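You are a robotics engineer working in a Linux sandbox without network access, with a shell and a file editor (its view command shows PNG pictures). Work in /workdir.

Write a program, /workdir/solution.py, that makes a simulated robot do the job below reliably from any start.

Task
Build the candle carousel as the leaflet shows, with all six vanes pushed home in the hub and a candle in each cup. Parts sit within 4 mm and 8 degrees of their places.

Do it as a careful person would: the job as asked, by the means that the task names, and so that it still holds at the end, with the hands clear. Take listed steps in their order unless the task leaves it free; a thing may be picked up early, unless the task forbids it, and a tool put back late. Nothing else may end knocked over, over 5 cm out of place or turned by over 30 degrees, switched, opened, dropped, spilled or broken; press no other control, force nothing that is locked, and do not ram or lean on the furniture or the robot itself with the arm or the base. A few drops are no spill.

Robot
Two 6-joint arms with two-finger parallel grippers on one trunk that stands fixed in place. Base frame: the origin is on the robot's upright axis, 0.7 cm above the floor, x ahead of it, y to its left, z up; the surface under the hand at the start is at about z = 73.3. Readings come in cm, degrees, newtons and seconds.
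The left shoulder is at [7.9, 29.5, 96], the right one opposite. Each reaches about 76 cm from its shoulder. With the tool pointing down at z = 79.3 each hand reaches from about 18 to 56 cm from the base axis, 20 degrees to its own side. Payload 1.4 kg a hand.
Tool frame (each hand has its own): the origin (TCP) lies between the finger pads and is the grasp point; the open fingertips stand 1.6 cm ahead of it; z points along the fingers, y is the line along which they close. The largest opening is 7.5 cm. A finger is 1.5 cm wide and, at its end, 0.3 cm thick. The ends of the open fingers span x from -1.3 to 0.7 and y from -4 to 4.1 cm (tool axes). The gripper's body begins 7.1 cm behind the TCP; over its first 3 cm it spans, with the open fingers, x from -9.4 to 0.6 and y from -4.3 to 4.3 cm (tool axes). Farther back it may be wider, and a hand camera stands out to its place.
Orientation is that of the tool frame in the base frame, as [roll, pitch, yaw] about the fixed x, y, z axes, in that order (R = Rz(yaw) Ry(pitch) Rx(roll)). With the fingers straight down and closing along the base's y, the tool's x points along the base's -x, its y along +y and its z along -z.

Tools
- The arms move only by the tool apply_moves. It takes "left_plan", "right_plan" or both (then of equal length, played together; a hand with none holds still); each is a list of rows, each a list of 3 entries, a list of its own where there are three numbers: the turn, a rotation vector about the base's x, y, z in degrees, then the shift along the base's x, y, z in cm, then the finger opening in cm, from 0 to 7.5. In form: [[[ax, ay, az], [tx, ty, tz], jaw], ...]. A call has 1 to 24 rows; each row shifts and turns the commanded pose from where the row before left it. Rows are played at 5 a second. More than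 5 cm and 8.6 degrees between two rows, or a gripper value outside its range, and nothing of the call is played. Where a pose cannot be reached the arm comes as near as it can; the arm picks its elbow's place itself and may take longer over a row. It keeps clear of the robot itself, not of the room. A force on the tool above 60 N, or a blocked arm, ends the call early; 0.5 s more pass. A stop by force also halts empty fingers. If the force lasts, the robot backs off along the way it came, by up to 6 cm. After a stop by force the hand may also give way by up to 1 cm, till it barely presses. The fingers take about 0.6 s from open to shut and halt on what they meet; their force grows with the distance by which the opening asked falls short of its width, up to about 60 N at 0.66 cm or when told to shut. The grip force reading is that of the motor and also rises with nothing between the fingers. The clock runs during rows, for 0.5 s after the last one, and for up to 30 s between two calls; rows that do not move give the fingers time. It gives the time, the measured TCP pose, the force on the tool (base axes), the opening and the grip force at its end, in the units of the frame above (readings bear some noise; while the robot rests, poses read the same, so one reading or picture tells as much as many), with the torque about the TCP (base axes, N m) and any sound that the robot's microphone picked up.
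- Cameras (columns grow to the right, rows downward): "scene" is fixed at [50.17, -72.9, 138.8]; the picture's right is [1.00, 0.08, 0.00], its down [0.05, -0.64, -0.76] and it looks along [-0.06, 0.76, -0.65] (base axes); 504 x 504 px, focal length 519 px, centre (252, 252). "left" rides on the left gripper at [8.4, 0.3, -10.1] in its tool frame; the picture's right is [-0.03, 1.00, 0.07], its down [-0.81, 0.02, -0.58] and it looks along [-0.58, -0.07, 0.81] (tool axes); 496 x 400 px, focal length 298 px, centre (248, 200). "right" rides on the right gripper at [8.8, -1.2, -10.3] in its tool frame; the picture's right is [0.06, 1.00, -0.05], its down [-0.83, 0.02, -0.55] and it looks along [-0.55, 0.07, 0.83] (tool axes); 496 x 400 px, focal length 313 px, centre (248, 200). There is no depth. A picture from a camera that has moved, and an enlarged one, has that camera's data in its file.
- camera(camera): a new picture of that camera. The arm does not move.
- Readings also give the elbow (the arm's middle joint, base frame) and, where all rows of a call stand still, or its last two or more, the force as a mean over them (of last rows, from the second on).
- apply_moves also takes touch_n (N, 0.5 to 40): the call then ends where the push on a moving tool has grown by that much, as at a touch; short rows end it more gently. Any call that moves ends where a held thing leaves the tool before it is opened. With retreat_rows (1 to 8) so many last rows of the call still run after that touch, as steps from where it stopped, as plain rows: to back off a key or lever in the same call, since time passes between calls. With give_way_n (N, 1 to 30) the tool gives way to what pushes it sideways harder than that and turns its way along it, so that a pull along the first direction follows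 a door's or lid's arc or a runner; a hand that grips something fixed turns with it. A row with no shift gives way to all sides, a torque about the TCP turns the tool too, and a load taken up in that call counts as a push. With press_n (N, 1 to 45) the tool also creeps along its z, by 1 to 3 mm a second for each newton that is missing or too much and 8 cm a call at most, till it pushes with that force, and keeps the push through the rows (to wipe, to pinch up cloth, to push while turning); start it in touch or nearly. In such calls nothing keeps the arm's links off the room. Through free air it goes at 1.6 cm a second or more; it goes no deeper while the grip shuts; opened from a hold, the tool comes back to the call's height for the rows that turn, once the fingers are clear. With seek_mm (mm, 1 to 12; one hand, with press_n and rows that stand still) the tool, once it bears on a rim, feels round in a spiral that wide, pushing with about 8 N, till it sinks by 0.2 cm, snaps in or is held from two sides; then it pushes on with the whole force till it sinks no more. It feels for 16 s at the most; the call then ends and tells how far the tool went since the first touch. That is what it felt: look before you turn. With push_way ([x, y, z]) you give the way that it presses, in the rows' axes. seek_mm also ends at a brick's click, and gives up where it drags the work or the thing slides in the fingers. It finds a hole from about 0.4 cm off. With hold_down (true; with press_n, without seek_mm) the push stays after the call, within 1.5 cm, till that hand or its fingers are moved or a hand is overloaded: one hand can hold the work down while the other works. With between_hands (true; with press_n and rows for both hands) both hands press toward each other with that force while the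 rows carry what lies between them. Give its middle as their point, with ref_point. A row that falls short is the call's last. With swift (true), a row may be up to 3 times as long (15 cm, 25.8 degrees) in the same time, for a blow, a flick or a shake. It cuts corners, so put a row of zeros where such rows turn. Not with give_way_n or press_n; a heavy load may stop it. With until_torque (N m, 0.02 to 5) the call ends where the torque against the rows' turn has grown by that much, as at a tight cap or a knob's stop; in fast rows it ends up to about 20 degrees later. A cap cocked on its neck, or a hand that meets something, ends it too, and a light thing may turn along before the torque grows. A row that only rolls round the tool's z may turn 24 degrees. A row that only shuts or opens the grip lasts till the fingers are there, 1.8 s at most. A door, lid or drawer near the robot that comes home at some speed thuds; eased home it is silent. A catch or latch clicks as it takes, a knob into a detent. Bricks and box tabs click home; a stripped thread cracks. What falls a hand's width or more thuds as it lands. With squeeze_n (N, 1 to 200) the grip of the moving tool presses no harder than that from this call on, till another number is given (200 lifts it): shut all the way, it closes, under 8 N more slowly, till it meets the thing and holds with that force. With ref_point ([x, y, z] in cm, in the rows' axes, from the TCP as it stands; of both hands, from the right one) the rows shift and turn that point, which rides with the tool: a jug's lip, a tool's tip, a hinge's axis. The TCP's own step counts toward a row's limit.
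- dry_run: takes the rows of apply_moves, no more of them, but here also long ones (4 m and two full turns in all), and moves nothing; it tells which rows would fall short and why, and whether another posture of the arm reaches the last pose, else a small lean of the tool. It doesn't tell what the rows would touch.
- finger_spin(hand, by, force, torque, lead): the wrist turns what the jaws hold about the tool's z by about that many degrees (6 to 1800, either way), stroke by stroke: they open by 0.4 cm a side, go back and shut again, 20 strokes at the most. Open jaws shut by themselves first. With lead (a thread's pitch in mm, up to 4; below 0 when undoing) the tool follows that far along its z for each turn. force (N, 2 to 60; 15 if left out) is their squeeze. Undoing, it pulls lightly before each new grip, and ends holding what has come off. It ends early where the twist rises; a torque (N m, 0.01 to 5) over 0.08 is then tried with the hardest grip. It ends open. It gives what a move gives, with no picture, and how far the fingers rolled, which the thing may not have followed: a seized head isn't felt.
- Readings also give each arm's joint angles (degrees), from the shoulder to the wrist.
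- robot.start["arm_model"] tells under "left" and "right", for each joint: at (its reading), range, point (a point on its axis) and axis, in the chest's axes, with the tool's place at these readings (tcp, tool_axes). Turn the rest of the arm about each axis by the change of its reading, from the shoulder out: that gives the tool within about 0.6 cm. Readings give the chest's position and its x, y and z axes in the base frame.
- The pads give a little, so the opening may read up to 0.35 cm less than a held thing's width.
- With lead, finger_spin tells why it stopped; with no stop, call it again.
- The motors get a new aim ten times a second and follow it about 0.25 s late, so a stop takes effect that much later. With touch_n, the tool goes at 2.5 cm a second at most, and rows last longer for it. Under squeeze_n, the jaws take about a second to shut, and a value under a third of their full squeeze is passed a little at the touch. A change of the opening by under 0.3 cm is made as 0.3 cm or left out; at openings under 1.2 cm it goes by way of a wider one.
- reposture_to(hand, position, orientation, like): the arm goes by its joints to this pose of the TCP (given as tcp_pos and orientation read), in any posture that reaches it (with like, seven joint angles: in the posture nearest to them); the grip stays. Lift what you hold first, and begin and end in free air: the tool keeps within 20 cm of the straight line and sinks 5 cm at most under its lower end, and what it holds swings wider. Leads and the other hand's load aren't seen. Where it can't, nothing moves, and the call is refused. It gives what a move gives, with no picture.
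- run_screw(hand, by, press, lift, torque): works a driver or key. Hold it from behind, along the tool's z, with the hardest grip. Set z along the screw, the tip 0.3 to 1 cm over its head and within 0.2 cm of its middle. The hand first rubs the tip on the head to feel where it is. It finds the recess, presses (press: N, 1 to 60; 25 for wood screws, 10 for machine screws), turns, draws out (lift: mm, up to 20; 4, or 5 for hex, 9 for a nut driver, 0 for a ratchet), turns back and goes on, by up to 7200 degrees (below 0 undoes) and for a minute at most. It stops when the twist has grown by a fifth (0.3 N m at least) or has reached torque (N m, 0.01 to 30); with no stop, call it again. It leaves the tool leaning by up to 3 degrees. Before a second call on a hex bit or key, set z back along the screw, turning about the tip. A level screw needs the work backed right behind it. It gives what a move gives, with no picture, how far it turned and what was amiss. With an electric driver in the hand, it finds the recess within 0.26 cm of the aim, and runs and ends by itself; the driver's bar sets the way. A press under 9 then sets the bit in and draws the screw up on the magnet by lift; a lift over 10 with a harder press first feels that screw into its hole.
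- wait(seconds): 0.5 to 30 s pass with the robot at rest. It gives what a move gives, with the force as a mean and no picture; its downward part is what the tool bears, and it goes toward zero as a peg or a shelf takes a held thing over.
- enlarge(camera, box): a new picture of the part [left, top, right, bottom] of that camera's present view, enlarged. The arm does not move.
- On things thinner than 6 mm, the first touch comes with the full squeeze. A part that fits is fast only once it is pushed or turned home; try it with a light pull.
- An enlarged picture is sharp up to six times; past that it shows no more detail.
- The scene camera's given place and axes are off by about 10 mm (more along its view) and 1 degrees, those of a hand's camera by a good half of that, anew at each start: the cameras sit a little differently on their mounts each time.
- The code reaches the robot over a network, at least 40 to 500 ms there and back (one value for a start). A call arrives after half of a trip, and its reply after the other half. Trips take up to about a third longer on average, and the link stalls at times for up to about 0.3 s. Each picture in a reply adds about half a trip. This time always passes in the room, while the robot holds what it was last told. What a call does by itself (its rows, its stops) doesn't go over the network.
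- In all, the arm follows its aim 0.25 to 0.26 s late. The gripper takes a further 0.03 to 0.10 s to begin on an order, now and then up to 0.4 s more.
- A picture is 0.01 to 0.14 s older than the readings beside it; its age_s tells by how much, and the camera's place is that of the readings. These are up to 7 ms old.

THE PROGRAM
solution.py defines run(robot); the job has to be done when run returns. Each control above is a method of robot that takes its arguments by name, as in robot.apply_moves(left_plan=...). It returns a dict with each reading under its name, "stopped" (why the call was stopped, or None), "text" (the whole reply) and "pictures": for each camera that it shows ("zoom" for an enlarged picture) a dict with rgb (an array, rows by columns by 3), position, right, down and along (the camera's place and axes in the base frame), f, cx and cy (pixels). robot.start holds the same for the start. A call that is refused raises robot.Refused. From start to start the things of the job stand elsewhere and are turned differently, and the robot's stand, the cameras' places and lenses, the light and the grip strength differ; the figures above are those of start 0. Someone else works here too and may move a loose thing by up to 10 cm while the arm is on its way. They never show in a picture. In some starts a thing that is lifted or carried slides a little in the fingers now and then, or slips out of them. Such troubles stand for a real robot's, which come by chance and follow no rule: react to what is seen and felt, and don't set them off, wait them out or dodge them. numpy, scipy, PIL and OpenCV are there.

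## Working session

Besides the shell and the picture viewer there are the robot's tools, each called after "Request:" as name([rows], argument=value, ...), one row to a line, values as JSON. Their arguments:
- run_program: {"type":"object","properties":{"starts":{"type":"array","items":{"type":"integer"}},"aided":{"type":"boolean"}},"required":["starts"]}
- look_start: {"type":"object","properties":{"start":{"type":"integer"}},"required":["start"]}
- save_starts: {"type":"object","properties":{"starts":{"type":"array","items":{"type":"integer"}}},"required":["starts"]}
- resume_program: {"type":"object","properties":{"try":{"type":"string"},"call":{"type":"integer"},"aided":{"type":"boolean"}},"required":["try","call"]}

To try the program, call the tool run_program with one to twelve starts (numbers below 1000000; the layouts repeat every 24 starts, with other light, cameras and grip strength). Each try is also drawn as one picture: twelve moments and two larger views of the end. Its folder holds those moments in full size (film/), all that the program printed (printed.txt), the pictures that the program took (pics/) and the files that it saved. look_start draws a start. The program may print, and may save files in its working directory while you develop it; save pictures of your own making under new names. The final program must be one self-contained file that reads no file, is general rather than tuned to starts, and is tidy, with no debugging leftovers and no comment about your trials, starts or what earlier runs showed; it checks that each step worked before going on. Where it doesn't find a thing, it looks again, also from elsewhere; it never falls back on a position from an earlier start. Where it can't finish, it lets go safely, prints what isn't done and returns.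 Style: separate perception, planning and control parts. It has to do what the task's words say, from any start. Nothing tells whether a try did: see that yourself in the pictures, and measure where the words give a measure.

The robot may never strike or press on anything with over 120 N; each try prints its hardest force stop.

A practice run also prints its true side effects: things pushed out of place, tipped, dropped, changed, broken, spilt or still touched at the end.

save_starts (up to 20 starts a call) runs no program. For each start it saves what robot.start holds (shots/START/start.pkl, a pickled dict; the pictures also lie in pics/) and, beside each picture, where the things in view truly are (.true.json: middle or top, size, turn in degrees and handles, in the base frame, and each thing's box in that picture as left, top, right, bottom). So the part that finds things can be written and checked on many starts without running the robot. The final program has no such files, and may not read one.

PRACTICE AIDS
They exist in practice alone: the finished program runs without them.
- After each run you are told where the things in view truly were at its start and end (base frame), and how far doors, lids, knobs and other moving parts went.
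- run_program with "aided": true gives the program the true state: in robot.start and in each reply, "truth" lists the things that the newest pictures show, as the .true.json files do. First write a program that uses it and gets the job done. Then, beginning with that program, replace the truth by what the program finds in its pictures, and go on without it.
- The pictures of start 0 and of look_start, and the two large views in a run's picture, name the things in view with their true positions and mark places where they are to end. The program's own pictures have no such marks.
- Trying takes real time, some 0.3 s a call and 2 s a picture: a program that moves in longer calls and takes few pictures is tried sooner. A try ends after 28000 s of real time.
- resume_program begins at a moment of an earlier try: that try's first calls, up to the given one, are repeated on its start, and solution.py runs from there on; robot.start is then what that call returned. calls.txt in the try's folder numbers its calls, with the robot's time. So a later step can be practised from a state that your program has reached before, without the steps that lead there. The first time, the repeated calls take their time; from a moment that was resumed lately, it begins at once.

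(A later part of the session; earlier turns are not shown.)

```bash
cd /workdir; cat src/a_geom.py src/b_shapes.py src/c_kit.py src/d_view.py
```

```text
import itertools
from contextlib import suppress
from dataclasses import dataclass, replace
from functools import cached_property, lru_cache, partial

import cv2
import numpy as np
from scipy.linalg import block_diag
from scipy.sparse.csgraph import dijkstra
from scipy.spatial import ConvexHull, cKDTree
from scipy.spatial.transform import Rotation

# ----------------------------------------------------------------------------------------
# Geometry. Lengths are in cm and angles in degrees; a pose is a 4 x 4 matrix.
# ----------------------------------------------------------------------------------------

X, Y, Z = np.eye(3)


def unit(v):
    v = np.asarray(v, float)
    return v / np.maximum(np.linalg.norm(v, axis=-1, keepdims=True), 1e-12)


def length(v):
    return np.linalg.norm(v, axis=-1)


def wrap(angle, period=360.0):
    return (angle + period / 2) % period - period / 2


def skew(v):
    return np.array([[0, -v[2], v[1]], [v[2], 0, -v[0]], [-v[1], v[0], 0]])


def rot(vector):
    """Rotation matrix of a rotation vector."""
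    vector = np.radians(vector)
    angle = max(np.sqrt(vector @ vector), 1e-9)
    k = skew(vector / angle)
    return np.eye(3) + np.sin(angle) * k + (1 - np.cos(angle)) * k @ k


def rotvec(matrix):
    return Rotation.from_matrix(matrix[..., :3, :3]).as_rotvec(degrees=True)


def pose(rotation=None, position=(0, 0, 0)):
    out = np.eye(4)
    if rotation is not None:
        out[:3, :3] = rotation
    out[:3, 3] = position
    return out


def shift(x=0.0, y=0.0, z=0.0):
    return pose(None, (x, y, z))


def turn(vector, about=(0, 0, 0)):
    """Pose that turns by a rotation vector about a point."""
    r = rot(vector)
    return pose(r, np.asarray(about) - r @ about)


def inverse(p):
    return np.linalg.inv(p)


def apply(p, points):
    """Points moved by a pose, or by each pose of a stack."""
    moved = np.asarray(points) @ np.swapaxes(p[..., :3, :3], -1, -2)
    return moved + (p[..., None, :3, 3] if np.ndim(points) > 1 else p[..., :3, 3])


def heading(v):
    return np.degrees(np.arctan2(v[..., 1], v[..., 0]))


def level(angle):
    """Level unit vector with the given heading."""
    a = np.radians(angle)
    return np.stack([np.cos(a), np.sin(a), np.zeros_like(a)], -1)


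def angle_between(a, b):
    return np.degrees(np.arccos(np.clip(np.sum(unit(a) * unit(b), -1), -1, 1)))


def nudge(p, step):
    """Shift a pose by step[:3] and turn it about its own origin by step[3:], in outer axes."""
    return pose(rot(step[3:]) @ p[:3, :3], p[:3, 3] + step[:3])


def gap(a, b):
    """The nudge that takes pose a to pose b."""
    return np.r_[b[:3, 3] - a[:3, 3], rotvec(b[:3, :3] @ a[:3, :3].T)]


def between(a, b, share):
    return nudge(a, gap(a, b) * share)


def carry(arm, axes=np.eye(3)):
    """Matrix that restates a nudge for a point at the given arm, and then in other axes."""
    return np.block([[axes, -axes @ np.radians(skew(arm))], [np.zeros((3, 3)), axes]])


def pointing(position, yaw=0.0, tilt=0.0):
    """Tool pose with the fingers down, then raised by `tilt` toward the heading `yaw`."""
    return pose(rot(yaw * Z) @ rot((180 - tilt) * Y), position)


class Kinematics:
    """Closed-form kinematics of one arm. Joints: pan, shoulder, elbow, pitch, roll, spin."""

    def __init__(self, model, chest):
        points, axes = np.array(model["point"]), np.array(model["axis"])
        at, limits = np.array(model["at"]), np.array(model["range"])
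        wrist = points[5] + axes[5] * ((points[6] - points[5]) @ axes[5])
        forearm = points[4] - points[3]
        outward = np.cross(axes[1], Z)
        self.shoulder = np.r_[points[0, :2], points[1, 2]] + chest
        self.offset = (points[1] - points[0]) @ outward
        self.upper = length(points[3] - points[1])
        self.fore = length(forearm)
        self.link = length(wrist - points[4])
        self.bend = at[1] + at[3] - np.degrees(np.arctan2(forearm @ outward, forearm[2]))
        self.wrist_in_tool = np.array(model["tool_axes"]) @ (wrist - model["tcp"])
        self.limits = np.array([[-110, 110], limits[1], [self.bend, limits[3, 1]], limits[4],
                                limits[5] - 90, limits[6]])

    def chain(self, q):
        """Shoulder, elbow, pitch joint and wrist positions, and the tool's pose."""
        q = np.radians(np.asarray(q, float))[..., None]
        out = np.cos(q[..., 0, :]) * X + np.sin(q[..., 0, :]) * Y
        side = np.cross(Z, out)

        def along(angle):
            return np.sin(angle) * out + np.cos(angle) * Z

        shoulder = self.shoulder + self.offset * out
        elbow = shoulder + self.upper * along(q[..., 1, :])
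        pitch = elbow + self.fore * along(q[..., 1, :] + q[..., 2, :] - np.radians(self.bend))
        link = along(q[..., 1:4, :].sum(-2))
        wrist = pitch + self.link * link
        z = np.cos(q[..., 4, :]) * link + np.sin(q[..., 4, :]) * side
        neutral = np.cross(side, link)
        x = np.cos(q[..., 5, :]) * neutral + np.sin(q[..., 5, :]) * np.cross(z, neutral)
        tool = np.zeros(z.shape[:-1] + (4, 4))
        tool[..., :3, :3] = np.stack([x, np.cross(z, x), z], -1)
        tool[..., :3, 3] = wrist - tool[..., :3, :3] @ self.wrist_in_tool
        tool[..., 3, 3] = 1
        return shoulder, elbow, pitch, wrist, tool

    def forward(self, q):
        return self.chain(q)[-1]

    def jacobian(self, q, point=(0, 0, 0)):
        """The nudge of a point of the tool for one degree of each joint."""
        here, *others = self.forward(q + np.vstack([np.zeros(6), 0.01 * np.eye(6)])) @ shift(*point)
        return np.array([gap(here, other) for other in others]).T / 0.01

    def solve(self, tool):
        """Joint angles for tool poses; out of reach, the elbow comes out beyond its limit."""
        x, z = tool[..., :3, 0], tool[..., :3, 2]
        wrist = tool[..., :3, 3] + tool[..., :3, :3] @ self.wrist_in_tool - self.shoulder
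        pan = heading(wrist)
        out, side = level(pan), level(pan + 90)
        link_angle = np.arctan2(-np.sum(z * out, -1), -z[..., 2]) + np.pi
        link = np.sin(link_angle)[..., None] * out + np.cos(link_angle)[..., None] * Z
        neutral = np.cross(side, link)
        spin = np.arctan2(np.sum(x * np.cross(z, neutral), -1), np.sum(x * neutral, -1))
        reach = np.sum(wrist * out, -1) - self.offset - self.link * np.sin(link_angle)
        rise = wrist[..., 2] - self.link * np.cos(link_angle)
        cosine = (reach**2 + rise**2 - self.upper**2 - self.fore**2) / (2 * self.upper * self.fore)
        elbow = np.arccos(np.clip(cosine, -1, 1)) - np.sqrt(2 * np.maximum(cosine - 1, 0))
        shoulder = np.arctan2(reach, rise) - np.arctan2(
            self.fore * np.sin(elbow), self.upper + self.fore * np.cos(elbow))
        elbow = elbow + np.radians(self.bend)
        roll = np.arcsin(np.clip(np.sum(z * side, -1), -1, 1))
        return np.degrees(np.stack(
            [np.radians(pan), shoulder, elbow, link_angle - shoulder - elbow, roll, spin], -1))

    def room(self, q):
        """Each joint's distance from its nearer limit."""
        return np.minimum(q - self.limits[:, 0], self.limits[:, 1] - q)


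# ----------------------------------------------------------------------------------------
# Models: the shapes of the kit's parts and of the hand.
# ----------------------------------------------------------------------------------------

PLAIN, WOOD, WAX, RED, GREEN, WHITE, BRASS, BROWN, GREY = range(9)


def spaced(a, b, step):
    """Evenly spaced points between two points, the ends left out."""
    a, b = np.asarray(a, float), np.asarray(b, float)
    n = max(1, int(round(length(b - a) / step)))
    return a + (b - a) * ((np.arange(n) + 0.5) / n)[:, None]


def block(xs, ys, zs):
    return np.array(list(itertools.product(xs, ys, zs)), float)


def thinned(points, step):
    return points[np.unique(np.round(points / step), axis=0, return_index=True)[1]]


class Shape:
    """A union of convex solids, with the edges that a camera can see on it."""

    def __init__(self, step=0.25):
        self.step = step
        self.edges = np.zeros((0, 14))  # point, direction, two face normals, crease flag, paint
        self.flanks = np.zeros((0, 7))  # axis point, radius, normal (radial, axial), paint
        self.planes = np.zeros((0, 4))
        self.firsts = []
        self.triangles = []
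        self.corners = np.zeros((0, 3))
        self.middle, self.radius = np.zeros(3), 0.0

    def _add_edges(self, points, *rest):
        columns = [np.broadcast_to(c, (len(points), np.shape(c)[-1])) for c in rest]
        self.edges = np.vstack([self.edges, np.hstack([points] + columns)])

    def solid(self, corners):
        """Add a convex solid that hides and obstructs, but has no edges to be matched."""
        hull = ConvexHull(corners)
        self.firsts.append(len(self.planes))
        self.planes = np.vstack([self.planes, np.unique(hull.equations.round(5), axis=0)])
        self.triangles += list(hull.points[hull.simplices])
        self.corners = np.vstack([self.corners, hull.points[hull.vertices]])
        self.middle = (self.corners.min(0) + self.corners.max(0)) / 2
        self.radius = length(self.corners - self.middle).max()
        return self

    def faceted(self, corners, paint, creases=True):
        hull = ConvexHull(corners)
        for a, others in enumerate(hull.neighbors):
            for b in others[others > a]:
                na, nb = hull.equations[a, :3], hull.equations[b, :3]
                if na @ nb < 0.999:
                    p, q = hull.points[np.intersect1d(hull.simplices[a], hull.simplices[b])]
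                    self._add_edges(spaced(p, q, self.step), unit(q - p), na, nb,
                                    [creases and na @ nb < 0.3], [paint])
        return self.solid(corners)

    def turned(self, profile, paint, at=(0, 0, 0), creases=()):
        """Add a body of revolution; the profile lists (radius, height) from the bottom up."""
        profile = np.array([(0, profile[0][1]), *profile, (0, profile[-1][1])], float)
        normals = unit(np.diff(profile, axis=0))[:, ::-1] * (1, -1)
        for i, (r, z) in enumerate(profile[1:-1]):
            count = max(8, int(2 * np.pi * r / self.step))
            out = level(np.arange(count) * 360 / count)
            na, nb = (n[0] * out + n[1] * Z for n in normals[i:i + 2])
            self._add_edges(at + r * out + z * Z, np.cross(Z, out), na, nb, [i in creases], [paint])
        ring = level(np.arange(0, 360, 15 if profile[:, 0].max() > 3 else 36))
        for a, b, normal in zip(profile, profile[1:], normals):
            if normal[0] > 0.1:
                self.solid(np.vstack([at + r * ring + z * Z for r, z in (a, b)]))
                rows = [[*(at + z * Z), r, *normal, paint] for r, z in spaced(a, b, self.step)]
                self.flanks = np.vstack([self.flanks, rows])
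        return self

    def mark(self, line, *normals, paint=PLAIN):
        """Add a visible line on one face, such as the rim of a hole, or between two faces."""
        for p, q in zip(line, line[1:]):
            self._add_edges(spaced(p, q, self.step), unit(q - p), normals[0], normals[-1],
                            [True], [paint])
        return self

    def hole(self, at, radius):
        return self.mark(at + radius * level(np.arange(0, 361, 20)), Z)

    @cached_property
    def cloud(self):
        """Points all over the surface."""
        points = [self.corners]
        for triangle in self.triangles:
            n = int(length(triangle - triangle[[1, 2, 0]]).max() / 0.4) + 1
            a, b = np.triu_indices(n + 1)
            points.append(np.c_[a, b - a, n - b] @ triangle / n)
        return thinned(np.vstack(points), 0.4)

    def outline(self, eye):
        """Visible edge points, their directions, outward normals (0 at creases) and paints."""
        e = self.edges
        sight = unit(eye - e[:, :3])
        a, b = np.sum(sight * e[:, 6:9], 1), np.sum(sight * e[:, 9:12], 1)
        rim = a * b < 0
        keep = rim | ((np.minimum(a, b) > 0.15) & (e[:, 12] > 0))
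        found = [np.c_[e[:, :6], (e[:, 6:9] + e[:, 9:12]) * rim[:, None], e[:, 13]][keep]]
        f = self.flanks
        sight = eye - f[:, :3]
        cosine = (f[:, 3] - f[:, 5] / f[:, 4] * sight[:, 2]) / (length(sight[:, :2]) + 1e-9)
        seen = np.abs(cosine) < 0.98
        f, azimuth, spread = f[seen], heading(sight[seen]), np.degrees(np.arccos(cosine[seen]))
        for out in (level(azimuth + spread), level(azimuth - spread)):
            found.append(np.c_[f[:, :3] + f[:, 3:4] * out, f[:, 4:5] * Z - f[:, 5:6] * out,
                               f[:, 4:5] * out + f[:, 5:6] * Z, f[:, 6]])
        found = np.vstack(found)
        found = found[~self.hides(found[:, :3], eye)]
        return found[:, :3], found[:, 3:6], found[:, 6:9], found[:, 9].astype(int)

    def hides(self, points, eye, grow=-0.015):
        """Which points have this shape between them and the eye."""
        start = points + 0.25 * unit(eye - points)
        a = (start @ self.planes[:, :3].T + self.planes[:, 3] - grow).astype(np.float32)
        slope = (self.planes @ np.r_[eye, 1] - grow).astype(np.float32) - a + np.float32(1e-7)
        share = -a / slope
        enter = np.maximum.reduceat(np.where(slope < 0, share, 0), self.firsts, axis=1)
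        leave = np.minimum.reduceat(np.where(slope > 0, share, 1), self.firsts, axis=1)
        return (np.maximum(enter, 0) < np.minimum(leave, 1)).any(1)

    def distance(self, points):
        """A lower bound on the distance of points from the shape, negative inside it."""
        outside = points @ self.planes[:, :3].T + self.planes[:, 3]
        return np.maximum.reduceat(outside, self.firsts, axis=-1).min(-1)


# The kit at unit size. Every part's z is up as it is built in; a vane's x runs from its tenon.
PLATE_TOP, PIN_TOP, CUP_TOP, CUP_FLOOR = 1.72, 3.3, 3.07, 1.97
CUPS = block((-5.01, 5.01), (-5.98, 5.98), (0,))
POST_SPACING = 6.935
POST_SHOULDERS, POST_TOP = (1.26, 14.75), 16.05
TURNTABLE_REST, SHAFT_TOP = 2.04, 18.66
BRIDGE_THICKNESS = 1.15
HUB_FLAT, HUB_THICKNESS, HUB_BORE = 2.5, 2.26, 2.11
TENON = 1.225
BOARD_THICKNESS = 0.85
BOARD_SPAN = np.array([(-40.4, -17.9), (40.4, 12.0)])


def board_shape():
    """The board with its post holder and vane rests, the table, and the leaflet behind it."""
    shape = Shape().solid(block(*BOARD_SPAN.T, (-BOARD_THICKNESS, 0)))
    shape.solid(block((-36.6, -27.9), (5.3, 8.3), (0, 1.56)))
    for x, y in itertools.product((17.1, 31.0), (-11.7, -3.0, 5.7)):
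        shape.solid(block((x - 2.8, x + 2.8), (y - 0.42, y + 0.42), (0, 1.38)))
    table = block((-150, 150), (-150, 150), (-20, -BOARD_THICKNESS))
    leaflet = np.vstack([block((-26, 26), (16, 45), (-1,)), block((-26, 26), (29,), (26,))])
    return shape.solid(table).solid(leaflet)


def base_shape():
    shape = Shape(1.0).turned([(9.61, 0), (9.61, 1.5), (9.4, PLATE_TOP)], BROWN)
    shape.step = 0.3
    shape.turned([(0.29, PLATE_TOP), (0.29, 3.15), (0.15, PIN_TOP)], PLAIN)
    for cup in CUPS:
        shape.turned([(1.74, 1.92), (1.74, 1.97), (1.138, 1.97), (1.138, CUP_TOP)], BRASS, cup, [3])
        shape.hole(cup + (CUP_TOP - 0.08) * Z, 0.882)
    for x in (-POST_SPACING, POST_SPACING):
        shape.hole((x, 0, PLATE_TOP - 0.07), 0.44)
    return shape


def turntable_shape():
    shape = Shape(0.3).turned([(4.445, 0), (4.445, 1.51)], WHITE, creases=[1])
    shape.turned([(0.72, 1.51), (0.72, 10.4), (0.28, 10.79)], WOOD)
    shape.turned([(0.282, 10.79), (0.282, 18.5), (0.14, SHAFT_TOP)], BRASS)
    for angle in (90, 210, 330):
        shape.turned([(1.095, 2.18), (0.03, 6.44)], GREEN, 2.987 * level(angle))
    return shape


def candle_shape():
    return Shape(0.15).turned([(0.77, 0), (0.87, 0.1), (0.87, 4.79), (0.42, 5.25)], WAX)


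def post_shape():
    low, high = POST_SHOULDERS
    shape = Shape(0.25).turned(
        [(0.82, low), (0.82, 2.41), (0.605, 2.78), (0.79, 3.25), (0.615, 3.61), (0.806, 7.93),
         (0.65, 12.41), (0.81, 12.95), (0.64, 13.4), (0.82, 13.9), (0.82, high)], RED)
    shape.step = 0.15
    shape.turned([(0.32, 0), (0.44, 0.12), (0.44, low)], WOOD)
    return shape.turned([(0.44, high), (0.44, POST_TOP - 0.12), (0.32, POST_TOP)], WOOD)


def bridge_shape():
    shape = Shape().faceted(block((-8.28, 8.28), (-1.245, 1.245), (0, BRIDGE_THICKNESS)), GREEN)
    for x in (-POST_SPACING, POST_SPACING):
        shape.hole((x, 0, BRIDGE_THICKNESS - 0.08), 0.453)
    return shape.hole((0, 0, BRIDGE_THICKNESS - 0.13), 0.341)


def hub_shape():
    ring = level(np.arange(30, 360, 60)) * HUB_FLAT / np.cos(np.pi / 6)
    shape = Shape(0.15).faceted(np.vstack([ring, ring + HUB_THICKNESS * Z]), RED)
    shape.turned([(0.683, HUB_THICKNESS), (0.683, 3.43), (0.783, 3.83), (0.24, 4.66)], WOOD)
    socket = block((HUB_FLAT - 0.08,), (-0.427, 0.427), (-0.295, 0.295))[[0, 1, 3, 2, 0]]
    for angle in range(0, 360, 60):
        shape.mark((socket + HUB_THICKNESS / 2 * Z) @ rot(angle * Z).T, level(angle))
    return shape


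def vane_shape():
    shape = Shape(0.2).faceted(np.vstack([block((0,), (-0.32, 0.32), (-0.2, 0.2)), block(
        (0.12, TENON), (-0.42, 0.42), (-0.295, 0.295))]), WOOD)
    shape.faceted(block((TENON, 7.51), (-0.53, 0.53), (-0.46, 0.46)), WOOD)
    blade = np.vstack([block((x,), (-w, w), (-0.06, 0.06))
                       for x, w in ((4.08, 1.08), (10.275, 2.135), (11.24, 1.165))])
    return shape.faceted(blade @ rot(27 * X).T, WOOD, creases=False)


SHAPES = {"board": board_shape(), "base": base_shape(), "turntable": turntable_shape(),
          "candle": candle_shape(), "post": post_shape(), "bridge": bridge_shape(),
          "hub": hub_shape(), "vane": vane_shape()}


# A finger in the tool's frame: for each z, the x of its back edge and the y of its two faces.
FINGER = np.array([(-6.1, -7.7, 0.36, 2.38), (-5.0, -6.63, 0.31, 2.35), (-1.0, -3.06, 0.12, 0.74),
                   (1.55, -0.58, 0.0, 0.31), (1.68, -0.4, 0.0, 0.25)])
FINGER_FRONT = 0.61


def finger_edges(opening, side):
    """A finger's inner back, inner front and outer front edges, from the root to the tip."""
    z, back, inner, outer = FINGER.T
    front = np.full(len(z), FINGER_FRONT)
    return [np.c_[x, side * (y + opening / 2), z]
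            for x, y in ((back, inner), (0.49 - 0.025 * z, inner), (front, outer))]


@lru_cache(64)
def hand_shape(opening):
    shape = Shape(0.2).solid(block((-9.4, 0.9), (-6, 6), (-17, -5.9)))
    for side in (1, -1):
        back, front, outer = finger_edges(opening, side)
        for rows in (slice(0, 3), slice(2, 5)):
            shape.solid(np.vstack([back[rows], front[rows], outer[rows]]))
        shape.mark(back, -side * Y, side * Y - X, paint=GREY)
        shape.mark(outer, X, side * Y - X, paint=GREY).mark(front[1:3], X, -side * Y)
        shape.mark(np.array([back[-1], front[-1], outer[-1]]), X, Z, paint=GREY)
    return shape


@lru_cache(64)
def hand_balls(opening):
    """Balls (centre and radius) that stand for the gripper when clearances are checked."""
    balls = []
    for side, z in itertools.product((1, -1), (1.6, 1.1, 0.5, -0.2, -1, -2, -3, -4, -5)):
        back, inner, outer = (np.interp(z, FINGER[:, 0], column) for column in FINGER.T[1:])
        radius = (outer - inner) / 2
        count = int((FINGER_FRONT - back) / (0.4 + radius)) + 2
        balls += [(x, side * (opening / 2 + inner + radius), z, radius)
                  for x in np.linspace(back + radius, FINGER_FRONT - radius, count)]
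    balls += [(*at, 1.7) for at in block((-8, -5.6, -3.2, -0.8), (-3.3, -1.1, 1.1, 3.3), (-7.9,))]
    balls += [(-4.4, 0, z, 3.8) for z in (-11, -14, -17)]
    return np.array(balls)


# ----------------------------------------------------------------------------------------
# Perception: pictures, fitting shapes to them, and one joint estimate of where things are.
# ----------------------------------------------------------------------------------------

# Each paint's hue and its leeway, then its least and greatest saturation.
PAINTS = {PLAIN: (0, 181, 0, 1), WOOD: (42, 26, 0.1, 0.75), WAX: (40, 24, 0.35, 1),
          RED: (-10, 26, 0.3, 1), GREEN: (125, 55, 0.1, 1), WHITE: (0, 181, 0, 0.3),
          BRASS: (42, 24, 0.2, 1), BROWN: (20, 40, 0.05, 1), GREY: (0, 181, 0, 0.3)}


class View:
    """One picture with its lens; the camera's pose is kept elsewhere."""

    def __init__(self, picture):
        self.rgb = picture["rgb"]
        self.f = picture["f"]
        self.centre = np.array([picture["cx"], picture["cy"]]) - 0.5
        self.size = np.array(self.rgb.shape[1::-1])
        levels = cv2.GaussianBlur(self.rgb.astype(np.float32), (0, 0), 0.9)
        around = cv2.GaussianBlur(levels, (0, 0), 4) + 20
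        gx, gy = (cv2.Scharr(levels, -1, i, 1 - i) / (32 * around) for i in (1, 0))
        gx, gy = (cv2.transform(g, 1.6 * np.eye(3) - 1 / 3) for g in (gx, gy))
        self.tensor = cv2.merge([cv2.transform(g, np.ones((1, 3)))
                                 for g in (gx * gx, gx * gy, gy * gy)])
        hue, saturation, _ = cv2.split(cv2.cvtColor(levels, cv2.COLOR_RGB2HSV))
        by_hue = sum((abs(wrap(np.arange(361) - middle)) < leeway) << paint
                     for paint, (middle, leeway, _, _) in PAINTS.items())
        by_saturation = sum((abs(np.linspace(0, 1, 101) - (low + high) / 2) <= (high - low) / 2)
                            << paint for paint, (_, _, low, high) in PAINTS.items())
        self.paints = np.uint16(by_hue[np.int16(hue)] & by_saturation[np.int16(saturation * 100)])

    @cached_property
    def halved(self):
        cx, cy = (self.centre + 0.5) / 2
        rgb = cv2.resize(self.rgb, None, fx=0.5, fy=0.5, interpolation=cv2.INTER_AREA)
        return View({"rgb": rgb, "f": self.f / 2, "cx": cx, "cy": cy})

    def pixels(self, points):
        return self.centre + self.f * points[..., :2] / np.maximum(points[..., 2:], 0.5)

    def rays(self, pixels):
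        return np.c_[(pixels - self.centre) / self.f, np.ones(len(pixels))]

    def shows(self, pixels, border=3):
        return np.all((pixels > border) & (pixels < self.size - 1 - border), -1)

    def contrast(self, pixels, normals):
        """Strength of the edges across the given normals; pixels is a 2-d array of points."""
        t = cv2.remap(self.tensor, np.float32(pixels), None, cv2.INTER_LINEAR)
        nx, ny = np.moveaxis(np.float32(normals), -1, 0)
        across = t[..., 0] * nx * nx + 2 * t[..., 1] * nx * ny + t[..., 2] * ny * ny
        return np.sqrt(np.abs(across)) - np.sqrt(np.abs(t[..., 0] + t[..., 2] - across))

    def painted(self, pixels, paint):
        """A weight that is low where the colour can't be the given paint."""
        flags = cv2.remap(self.paints, np.float32(pixels), None, cv2.INTER_NEAREST)
        return np.float32([0.2, 1])[(flags >> np.uint16(paint)) & 1]

    def likeness(self, pixels, normals, paint):
        """How much the picture looks like the border of something with the given paint."""
        c = np.maximum(self.contrast(pixels, normals), 0)
        return c / (c + 0.04) * self.painted(pixels - 2.5 * normals, paint)

    def edges_near(self, pixels, normals, paint, reach):
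        """Offsets and strengths of the edges met along each normal."""
        steps = np.arange(-reach - 1, reach + 2.0)
        line = pixels[:, None] + steps[:, None] * normals[:, None]
        aside = (normals[:, ::-1] * (1, -1))[:, None]
        c = sum(self.contrast(line + k * aside, normals[:, None]) for k in (-1.3, 0, 1.3)) / 3
        before, here, after = c[:, :-2], c[:, 1:-1], c[:, 2:]
        peak = (here > before) & (here >= after) & (here > 0.008)
        offsets = steps[1:-1] + peak * 0.5 * (after - before) / (2 * here - before - after + 1e-9)
        inside = self.painted(line[:, 1:-1] - 2.5 * normals[:, None], paint[:, None])
        return offsets, peak * here / (np.abs(here) + 0.04) * inside

    def seeds(self, paint, step, reach):
        """Pixels on a grid that have the given paint and a strong edge within reach."""
        strong = np.uint8(self.tensor[..., 0] + self.tensor[..., 2] > 0.04**2)
        near = cv2.dilate(strong, np.ones((2 * reach + 1,) * 2))
        return step * np.argwhere(((self.paints >> paint) & near)[::step, ::step])[:, ::-1]


def camera_pose(picture):
    return pose(np.array([picture[k] for k in ("right", "down", "along")]).T, picture["position"])
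```

```bash
cd /workdir; cat src/e_fit.py src/f_belief.py src/g_world.py
```

```text
@dataclass
class Fit:
    """Where a shape lies before a camera, and how well the picture bears that out."""
    relative: np.ndarray
    information: np.ndarray
    pull: np.ndarray
    quality: float
    support: int
    surprise: float

    @property
    def merit(self):
        return self.quality * min(1.0, 0.8 + self.support / 300) - 0.004 * self.surprise


class Matcher:
    """Aligns a shape's outline with the edges of a view.

    The seven unknowns are a nudge of the pose, in camera axes, and the change of size.
    `hidden` tells which points, in camera coordinates, other things cover."""

    def __init__(self, view, shape, relative, scale, spread, hidden=None):
        self.view, self.shape, self.hidden = view, shape, hidden
        self.relative, self.scale = relative, scale
        self.spread = spread + 1e-8 * np.eye(7)
        self.stiffness = np.linalg.inv(self.spread)

    def visible(self, change, most):
        """The part of the shape's outline that the view should show."""
        relative, scale = nudge(self.relative, change[:6]), self.scale + change[6]
        outline = self.shape.outline(inverse(relative)[:3, 3] / scale)
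        points = apply(relative, scale * outline[0])
        keep = np.flatnonzero(self.view.shows(self.view.pixels(points)) & (points[:, 2] > 2))
        keep = keep[::len(keep) // (2 * most) + 1]
        if self.hidden and len(keep):
            keep = keep[~self.hidden(points[keep])]
        return [column[keep[::len(keep) // most + 1]] for column in outline]

    def trace(self, change, outline):
        """Outline pixels, their normals, paints, depths and slopes against the unknowns."""
        relative, scale = nudge(self.relative, change[:6]), self.scale + change[6]
        arms, along, outward = (column @ relative[:3, :3].T for column in outline[:3])
        points = scale * arms + relative[:3, 3]
        pixels = self.view.pixels(points)
        normals = unit(self.view.pixels(points + 0.01 * along) - pixels)[:, ::-1] * (1, -1)
        normals[np.sum(normals * (self.view.pixels(points + 0.01 * outward) - pixels), 1) < 0] *= -1
        depth = points[:, 2:]
        slope = np.c_[normals, -np.sum(normals * points[:, :2] / depth, 1)] * self.view.f / depth
        slopes = np.c_[slope, np.radians(np.cross(scale * arms, slope)), np.sum(slope * arms, 1)]
        return pixels, normals, outline[3] * outward.any(1), depth[:, 0], slopes

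    def slides(self, change, count):
        """Starting values that slide the whole outline onto strong edges."""
        pixels, normals, paint, depth, _ = self.trace(change, self.visible(change, 120))
        if len(pixels) < 12:
            return []
        f, relative = self.view.f, nudge(self.relative, change[:6])
        ray = self.view.rays(pixels).mean(0)
        slope = np.c_[np.eye(2), -ray[:2]] * f / depth.mean()
        arm = ray * depth.mean() - relative[:3, 3]
        slopes = np.c_[slope, np.radians(np.cross(arm, slope)), slope @ arm / self.scale]
        spread = slopes @ self.spread @ slopes.T + np.eye(2)
        reach = np.minimum(3.5 * np.sqrt(np.diag(spread)), 130)
        if reach.max() < 6:
            return [change]
        step = max(1.5, reach.max() / 40)
        grid = np.stack(np.meshgrid(*(np.arange(-r, r, step) for r in reach)), -1)
        shifts = grid.reshape(-1, 2)
        score = self.view.likeness(pixels[:, None] + shifts, normals[:, None], paint[:, None])
        score = cv2.GaussianBlur(score.mean(0).reshape(grid.shape[:2]), (0, 0), 1.0)
        peak = (score == cv2.dilate(score, np.ones((5, 5)))).ravel()
        weighted = shifts @ np.linalg.inv(spread)
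        score = score.ravel() * peak * np.exp(-0.02 * np.sum(weighted * shifts, 1))
        best = [i for i in np.argsort(-score)[:count] if score[i] > 0.6 * score.max()]
        return [change + self.spread @ slopes.T @ weighted[i] for i in best] + [change]

    def refine(self, change, blurs):
        outline = self.visible(change, 150)
        for blur in (*blurs, 2, 1.3):
            if blur == 2:
                outline = self.visible(change, 400)
            pixels, normals, paint, depth, slopes = self.trace(change, outline)
            if len(pixels) < 12:
                return None
            offsets, strength = self.view.edges_near(pixels, normals, paint, int(2.5 * blur) + 2)
            noise = np.maximum(0.4 * blur, 0.012 * self.view.f / depth)
            trust = min(1.0, 80 / len(pixels)) / noise**2
            # Blur makes a whole outline look a little swollen or shrunk; that is allowed for.
            swelling = (paint != PLAIN) * (0.4 + 0.008 * self.view.f / depth)
            expected = np.zeros((len(pixels), 1))
            for width in (blur, blur, 0.8 * blur, 0.7 * blur):
                pull = strength * np.exp(-0.5 * ((offsets - expected) / width)**2)
                chosen, weights = offsets[np.arange(len(pixels)), pull.argmax(1)], pull.max(1) * trust
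                swollen = weights * swelling / (1 + weights @ swelling**2)
                weighted = slopes.T * weights - np.outer(slopes.T @ (weights * swelling), swollen)
                information = weighted @ slopes
                step = np.linalg.solve(information + self.stiffness,
                                       weighted @ chosen - self.stiffness @ change)
                expected = (slopes @ step + swelling * (swollen @ (chosen - slopes @ step)))[:, None]
            change = change + step
        near = np.abs(offsets - expected) < np.maximum(1.2, 3 * noise)[:, None]
        quality = np.minimum((strength * near).max(1) / 0.35, 1).mean()
        return Fit(nudge(self.relative, change[:6]), information,
                   (information + self.stiffness) @ change, quality, len(pixels),
                   change @ self.stiffness @ change)

    def best(self, good=0.8):
        """The best fit, or None if too little is in view."""
        fits = []
        for change in self.slides(np.zeros(7), 3):
            for blurs in ((3,), (14, 8, 5, 3)):
                if max((fit.merit for fit in fits), default=0) < good:
                    fits += filter(None, [self.refine(change, blurs)])
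        return max(fits, key=lambda fit: fit.merit, default=None)

    def scores(self, shifts):
        """How well the outline matches the picture after each of many shifts in space."""
        outline = self.visible(np.zeros(7), 60)
        if len(outline[0]) < 12:
            return np.zeros(len(shifts))
        _, normals, paint, _, _ = self.trace(np.zeros(7), outline)
        points = np.float32(apply(self.relative, self.scale * outline[0]))[:, None]
        return np.concatenate([
            self.view.likeness(self.view.pixels(points + some), normals[:, None], paint[:, None])
            .mean(0) for some in np.array_split(np.float32(shifts), len(shifts) // 5000 + 1)])


class Frame:
    """A camera, a tool or a part, placed in its parent's frame."""

    def __init__(self, kind, parent, local):
        self.kind, self.parent, self.local = kind, parent, local
        self.slot = None
        self.astray = False

    @property
    def pose(self):
        return self.parent.pose @ self.local if self.parent else self.local

    def slopes(self):
        """The nudge of the local pose for each of this frame's unknowns."""
        return np.eye(6)

    def correct(self, step):
        self.local = nudge(self.local, step)


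class Linkage(Frame):
    """An arm's end; its unknowns are the offsets of the joints' readings."""

    def __init__(self, parent, kinematics, q):
        super().__init__("linkage", parent, kinematics.forward(q))
        self.kinematics, self.q, self.offsets = kinematics, q, np.zeros(6)

    def slopes(self):
        return self.kinematics.jacobian(self.q + self.offsets)

    def correct(self, step):
        self.offsets = self.offsets + step
        self.local = self.kinematics.forward(self.q + self.offsets)


class Belief:
    """A Kalman filter over the kit's size and the poses of all frames."""

    def __init__(self):
        self.scale = 1.0
        self.spread = np.array([[0.03**2]])
        self.frames = []

    def add(self, frame, doubt):
        frame.slot = slice(len(self.spread), len(self.spread) + 6)
        self.spread = np.pad(self.spread, (0, 6))
        self.frames.append(frame)
        self.loosen(frame, doubt)
        return frame

    def remove(self, frame):
        self.spread = np.delete(np.delete(self.spread, frame.slot, 0), frame.slot, 1)
        self.frames.remove(frame)
        for i, each in enumerate(self.frames):
            each.slot = slice(1 + 6 * i, 7 + 6 * i)

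    def loosen(self, frame, doubt, about=None):
        """Add doubt in the parent's axes, for shifts and for turns about a point of the parent."""
        root = carry(np.zeros(3) if about is None else frame.local[:3, 3] - about) * doubt
        self.spread[frame.slot, frame.slot] += root @ root.T

    def fade(self, frame, local, doubt, keep=0.0):
        """Draw a frame toward the given local pose, keeping a share of what was known."""
        frame.local = between(local, frame.local, keep)
        self.spread[frame.slot] *= keep
        self.spread[:, frame.slot] *= keep
        self.loosen(frame, np.sqrt(1 - keep**2) * np.array(doubt))

    def slopes(self, frame, seen_from):
        """Slopes, against all unknowns, of a frame's nudge in another's axes and of the size."""
        slopes = np.zeros((7, len(self.spread)))
        slopes[6, 0] = frame.kind != "tool"
        point, axes = frame.pose[:3, 3], seen_from.pose[:3, :3]
        for link, sign in ((frame, 1), (seen_from, -1)):
            while link:
                outer = link.parent.pose[:3, :3] if link.parent else np.eye(3)
                restate = carry((point - link.pose[:3, 3]) @ outer, axes.T @ outer)
                slopes[:6, link.slot] += sign * restate @ link.slopes()
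                link = link.parent
        return slopes

    def relation(self, frame, seen_from):
        """A frame's pose in another frame, and the spread of that pose and of its size."""
        slopes = self.slopes(frame, seen_from)
        return inverse(seen_from.pose) @ frame.pose, slopes @ self.spread @ slopes.T

    def attach(self, frame, parent):
        """From now on the frame moves with the new parent."""
        change = np.eye(len(self.spread))
        change[frame.slot] = self.slopes(frame, parent)[:6]
        self.spread = change @ self.spread @ change.T
        frame.local, frame.parent = inverse(parent.pose) @ frame.pose, parent

    def absorb(self, frame, camera, fit, noise):
        """Take in a fit; `noise` is the spread of the errors that the fit itself can't see."""
        slopes = self.slopes(frame, camera)
        shared = self.spread @ slopes.T
        gain = shared @ np.linalg.inv(np.eye(7) + fit.information @ (slopes @ shared + noise))
        step = gain @ fit.pull
        spread = self.spread - gain @ fit.information @ shared.T
        self.spread = (spread + spread.T) / 2
        self.scale += step[0]
        for each in self.frames:
            each.correct(step[each.slot])


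class Arm:
    """What is known of one arm: its readings, its frames and the room that it takes up."""

    SIGNS = {"left": (-1, 1, 1, 1, 1, -1), "right": (1, 1, 1, 1, -1, 1)}
    PLAY = np.array([0.15, 0.09, 0.03, 0, 0, 0])
    STIFFNESS = np.array([8000, 8000, 8000, 1000, 1000, 700]) * np.radians(1)**2
    SAG = (0.1, 0.1, 0.1, 0.25, 0.25, 0.25)

    def __init__(self, side, start, belief):
        self.side, self.belief = side, belief
        self.kinematics = Kinematics(start["arm_model"][side], np.array(start["chest position"]))
        self.q, self.opening = self._joints(start), start[f"{side}_grip_width"]
        self.outward = np.sign(self.kinematics.shoulder[1])
        self.flex = np.zeros(6)
        self.grasp = None
        stand = belief.add(Frame("stand", None, pose()), (0.7, 0.7, 0.7, 0.2, 0.2, 0))
        self.linkage = belief.add(Linkage(stand, self.kinematics, self.q), (1, 2, 2, 3, 2, 3))
        self.tool = belief.add(Frame("tool", self.linkage, pose()), self.SAG)
        told = Rotation.from_euler("xyz", start[f"{side}_orientation"], degrees=True).as_matrix()
        mount = inverse(pose(told, start[f"{side}_tcp_pos"])) @ camera_pose(start["pictures"][side])
        self.camera = belief.add(Frame(side, self.tool, mount), (0.7, 0.7, 0.7, 0.5, 0.5, 0.5))

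    def _joints(self, reply):
        angles = np.array(reply[f"{self.side}_joint angles"])[[0, 1, 3, 4, 5, 6]]
        return (angles - (0, 0, 0, 0, 90, 0)) * self.SIGNS[self.side]

    def read(self, reply):
        q = self._joints(reply)
        self.belief.fade(self.tool, pose(), self.SAG, np.exp(-0.03 - length(q - self.q) / 50))
        self.q, self.opening = q, reply[f"{self.side}_grip_width"]
        self.linkage.q = np.clip(self.linkage.q, q - self.flex - self.PLAY, q - self.flex + self.PLAY)
        self.linkage.correct(0)

    def tool_at(self, q):
        """Where the tool truly is at the given readings."""
        link = self.linkage
        return link.parent.pose @ self.kinematics.forward(q + link.offsets) @ self.tool.local

    def joints_for(self, tool):
        """The readings at which the tool truly has the given pose."""
        link = self.linkage
        ideal = inverse(link.parent.pose) @ tool @ inverse(self.tool.local)
        return self.kinematics.solve(ideal) - link.offsets

    def room(self, q):
        """Degrees left before a joint's limit or the stretched elbow."""
        room = self.kinematics.room(q)
        return np.minimum(room.min(-1), (room[..., 2] - 8) / 2)

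    def awkwardness(self, q):
        """A cost for each posture, infinite where it is out of reach."""
        room = self.room(q)
        cost = (np.maximum(14 - room, 0) / 7)**2 + (q[..., 4] / 70)**2 + (q[..., 5] / 150)**2
        return np.where(room > 3, cost, np.inf)

    def bearing(self, point):
        return heading(point - self.kinematics.shoulder)

    def hand(self, opening):
        """Balls (centre and radius) that stand for the gripper and its camera."""
        eye = self.camera.local[:3, 3]
        stalk = [(*at, 1.0) for at in spaced((0, 0, -11), eye, 2)]
        return np.vstack([hand_balls(round(opening, 1)), (*eye + (0.6, 0, -0.8), 1.8), *stalk])

    def balls(self, q, opening):
        """Centres and radii of balls that stand for the whole arm."""
        hand = self.hand(opening)
        joints = self.kinematics.chain(q + self.linkage.offsets)[:4]
        links = [a + (b - a) * share for a, b, count in zip(joints, joints[1:], (7, 7, 3))
                 for share in np.arange(count) / count]
        centres = [apply(self.tool_at(q), hand[:, :3]),
                   apply(self.linkage.parent.pose, np.stack(links, -2))]
        return np.concatenate(centres, -2), np.r_[hand[:, 3], np.full(len(links), 4.5)]

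    def guard(self, q):
        """Centres and radii of the zones that the robot itself keeps free of the other arm."""
        _, elbow, pitch, wrist, tool = self.kinematics.chain(q)
        motor = wrist + 6.5 * np.cross(unit(wrist - pitch), level(q[..., 0] + 90))
        hand = apply(tool, [self.camera.local[:3, 3], (-4.4, 0, -10)])
        links = np.stack([elbow, (elbow + pitch) / 2, pitch, wrist, motor], -2)
        return np.concatenate([links, hand], -2), np.array([7, 7, 7.8, 5, 4.5, 2.5, 4.5])


def deflection(arm, q, point, force):
    """How far each joint must be led, in degrees, for a point of the tool to exert a force."""
    return arm.kinematics.jacobian(q + arm.linkage.offsets, point)[:3].T @ force / arm.STIFFNESS


def spacing(centres, radii, other_centres, other_radii):
    """The least gap between two sets of balls."""
    distances = length(centres[..., :, None, :] - other_centres[..., None, :, :])
    return (distances - radii[:, None] - other_radii).min((-2, -1))


class World:
    """The arms, the fixed camera, the board and the parts whose places are known."""

    def __init__(self, start):
        self.belief = Belief()
        self.arms = [Arm(side, start, self.belief) for side in ("left", "right")]
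        self.overview = self.belief.add(
            Frame("scene", None, camera_pose(start["pictures"]["scene"])), (1.3, 1.3, 1.8, 1, 1, 1))
        self.board = self.base = None
        self.parts = []
        self.tried = []

    @property
    def scale(self):
        return self.belief.scale

    def other(self, arm):
        return self.arms[arm is self.arms[0]]

    def of_kind(self, kind):
        return [part for part in self.parts if part.kind == kind]

    def loose(self, kind=None):
        """The parts that lie about."""
        return [part for part in self.parts
                if part.parent is self.board and part is not self.base and kind in (None, part.kind)]

    def forget(self, part):
        for child in [other for other in self.parts if other.parent is part]:
            self.forget(child)
        self.parts.remove(part)
        self.belief.remove(part)

    def held_by(self, arm):
        return next((part for part in self.parts if part.parent is arm.tool), None)

    def model(self, frame):
        """The shape of a part or a tool, and its size."""
        for arm in self.arms:
            if frame is arm.tool:
                return hand_shape(round(arm.opening, 1)), 1.0
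        return SHAPES[frame.kind], self.scale

    def points(self, frame, points):
        """Points of the unit-sized model, in the room."""
        return apply(frame.pose, self.model(frame)[1] * np.asarray(points))

    def middle(self, part):
        return self.points(part, SHAPES[part.kind].middle)
```

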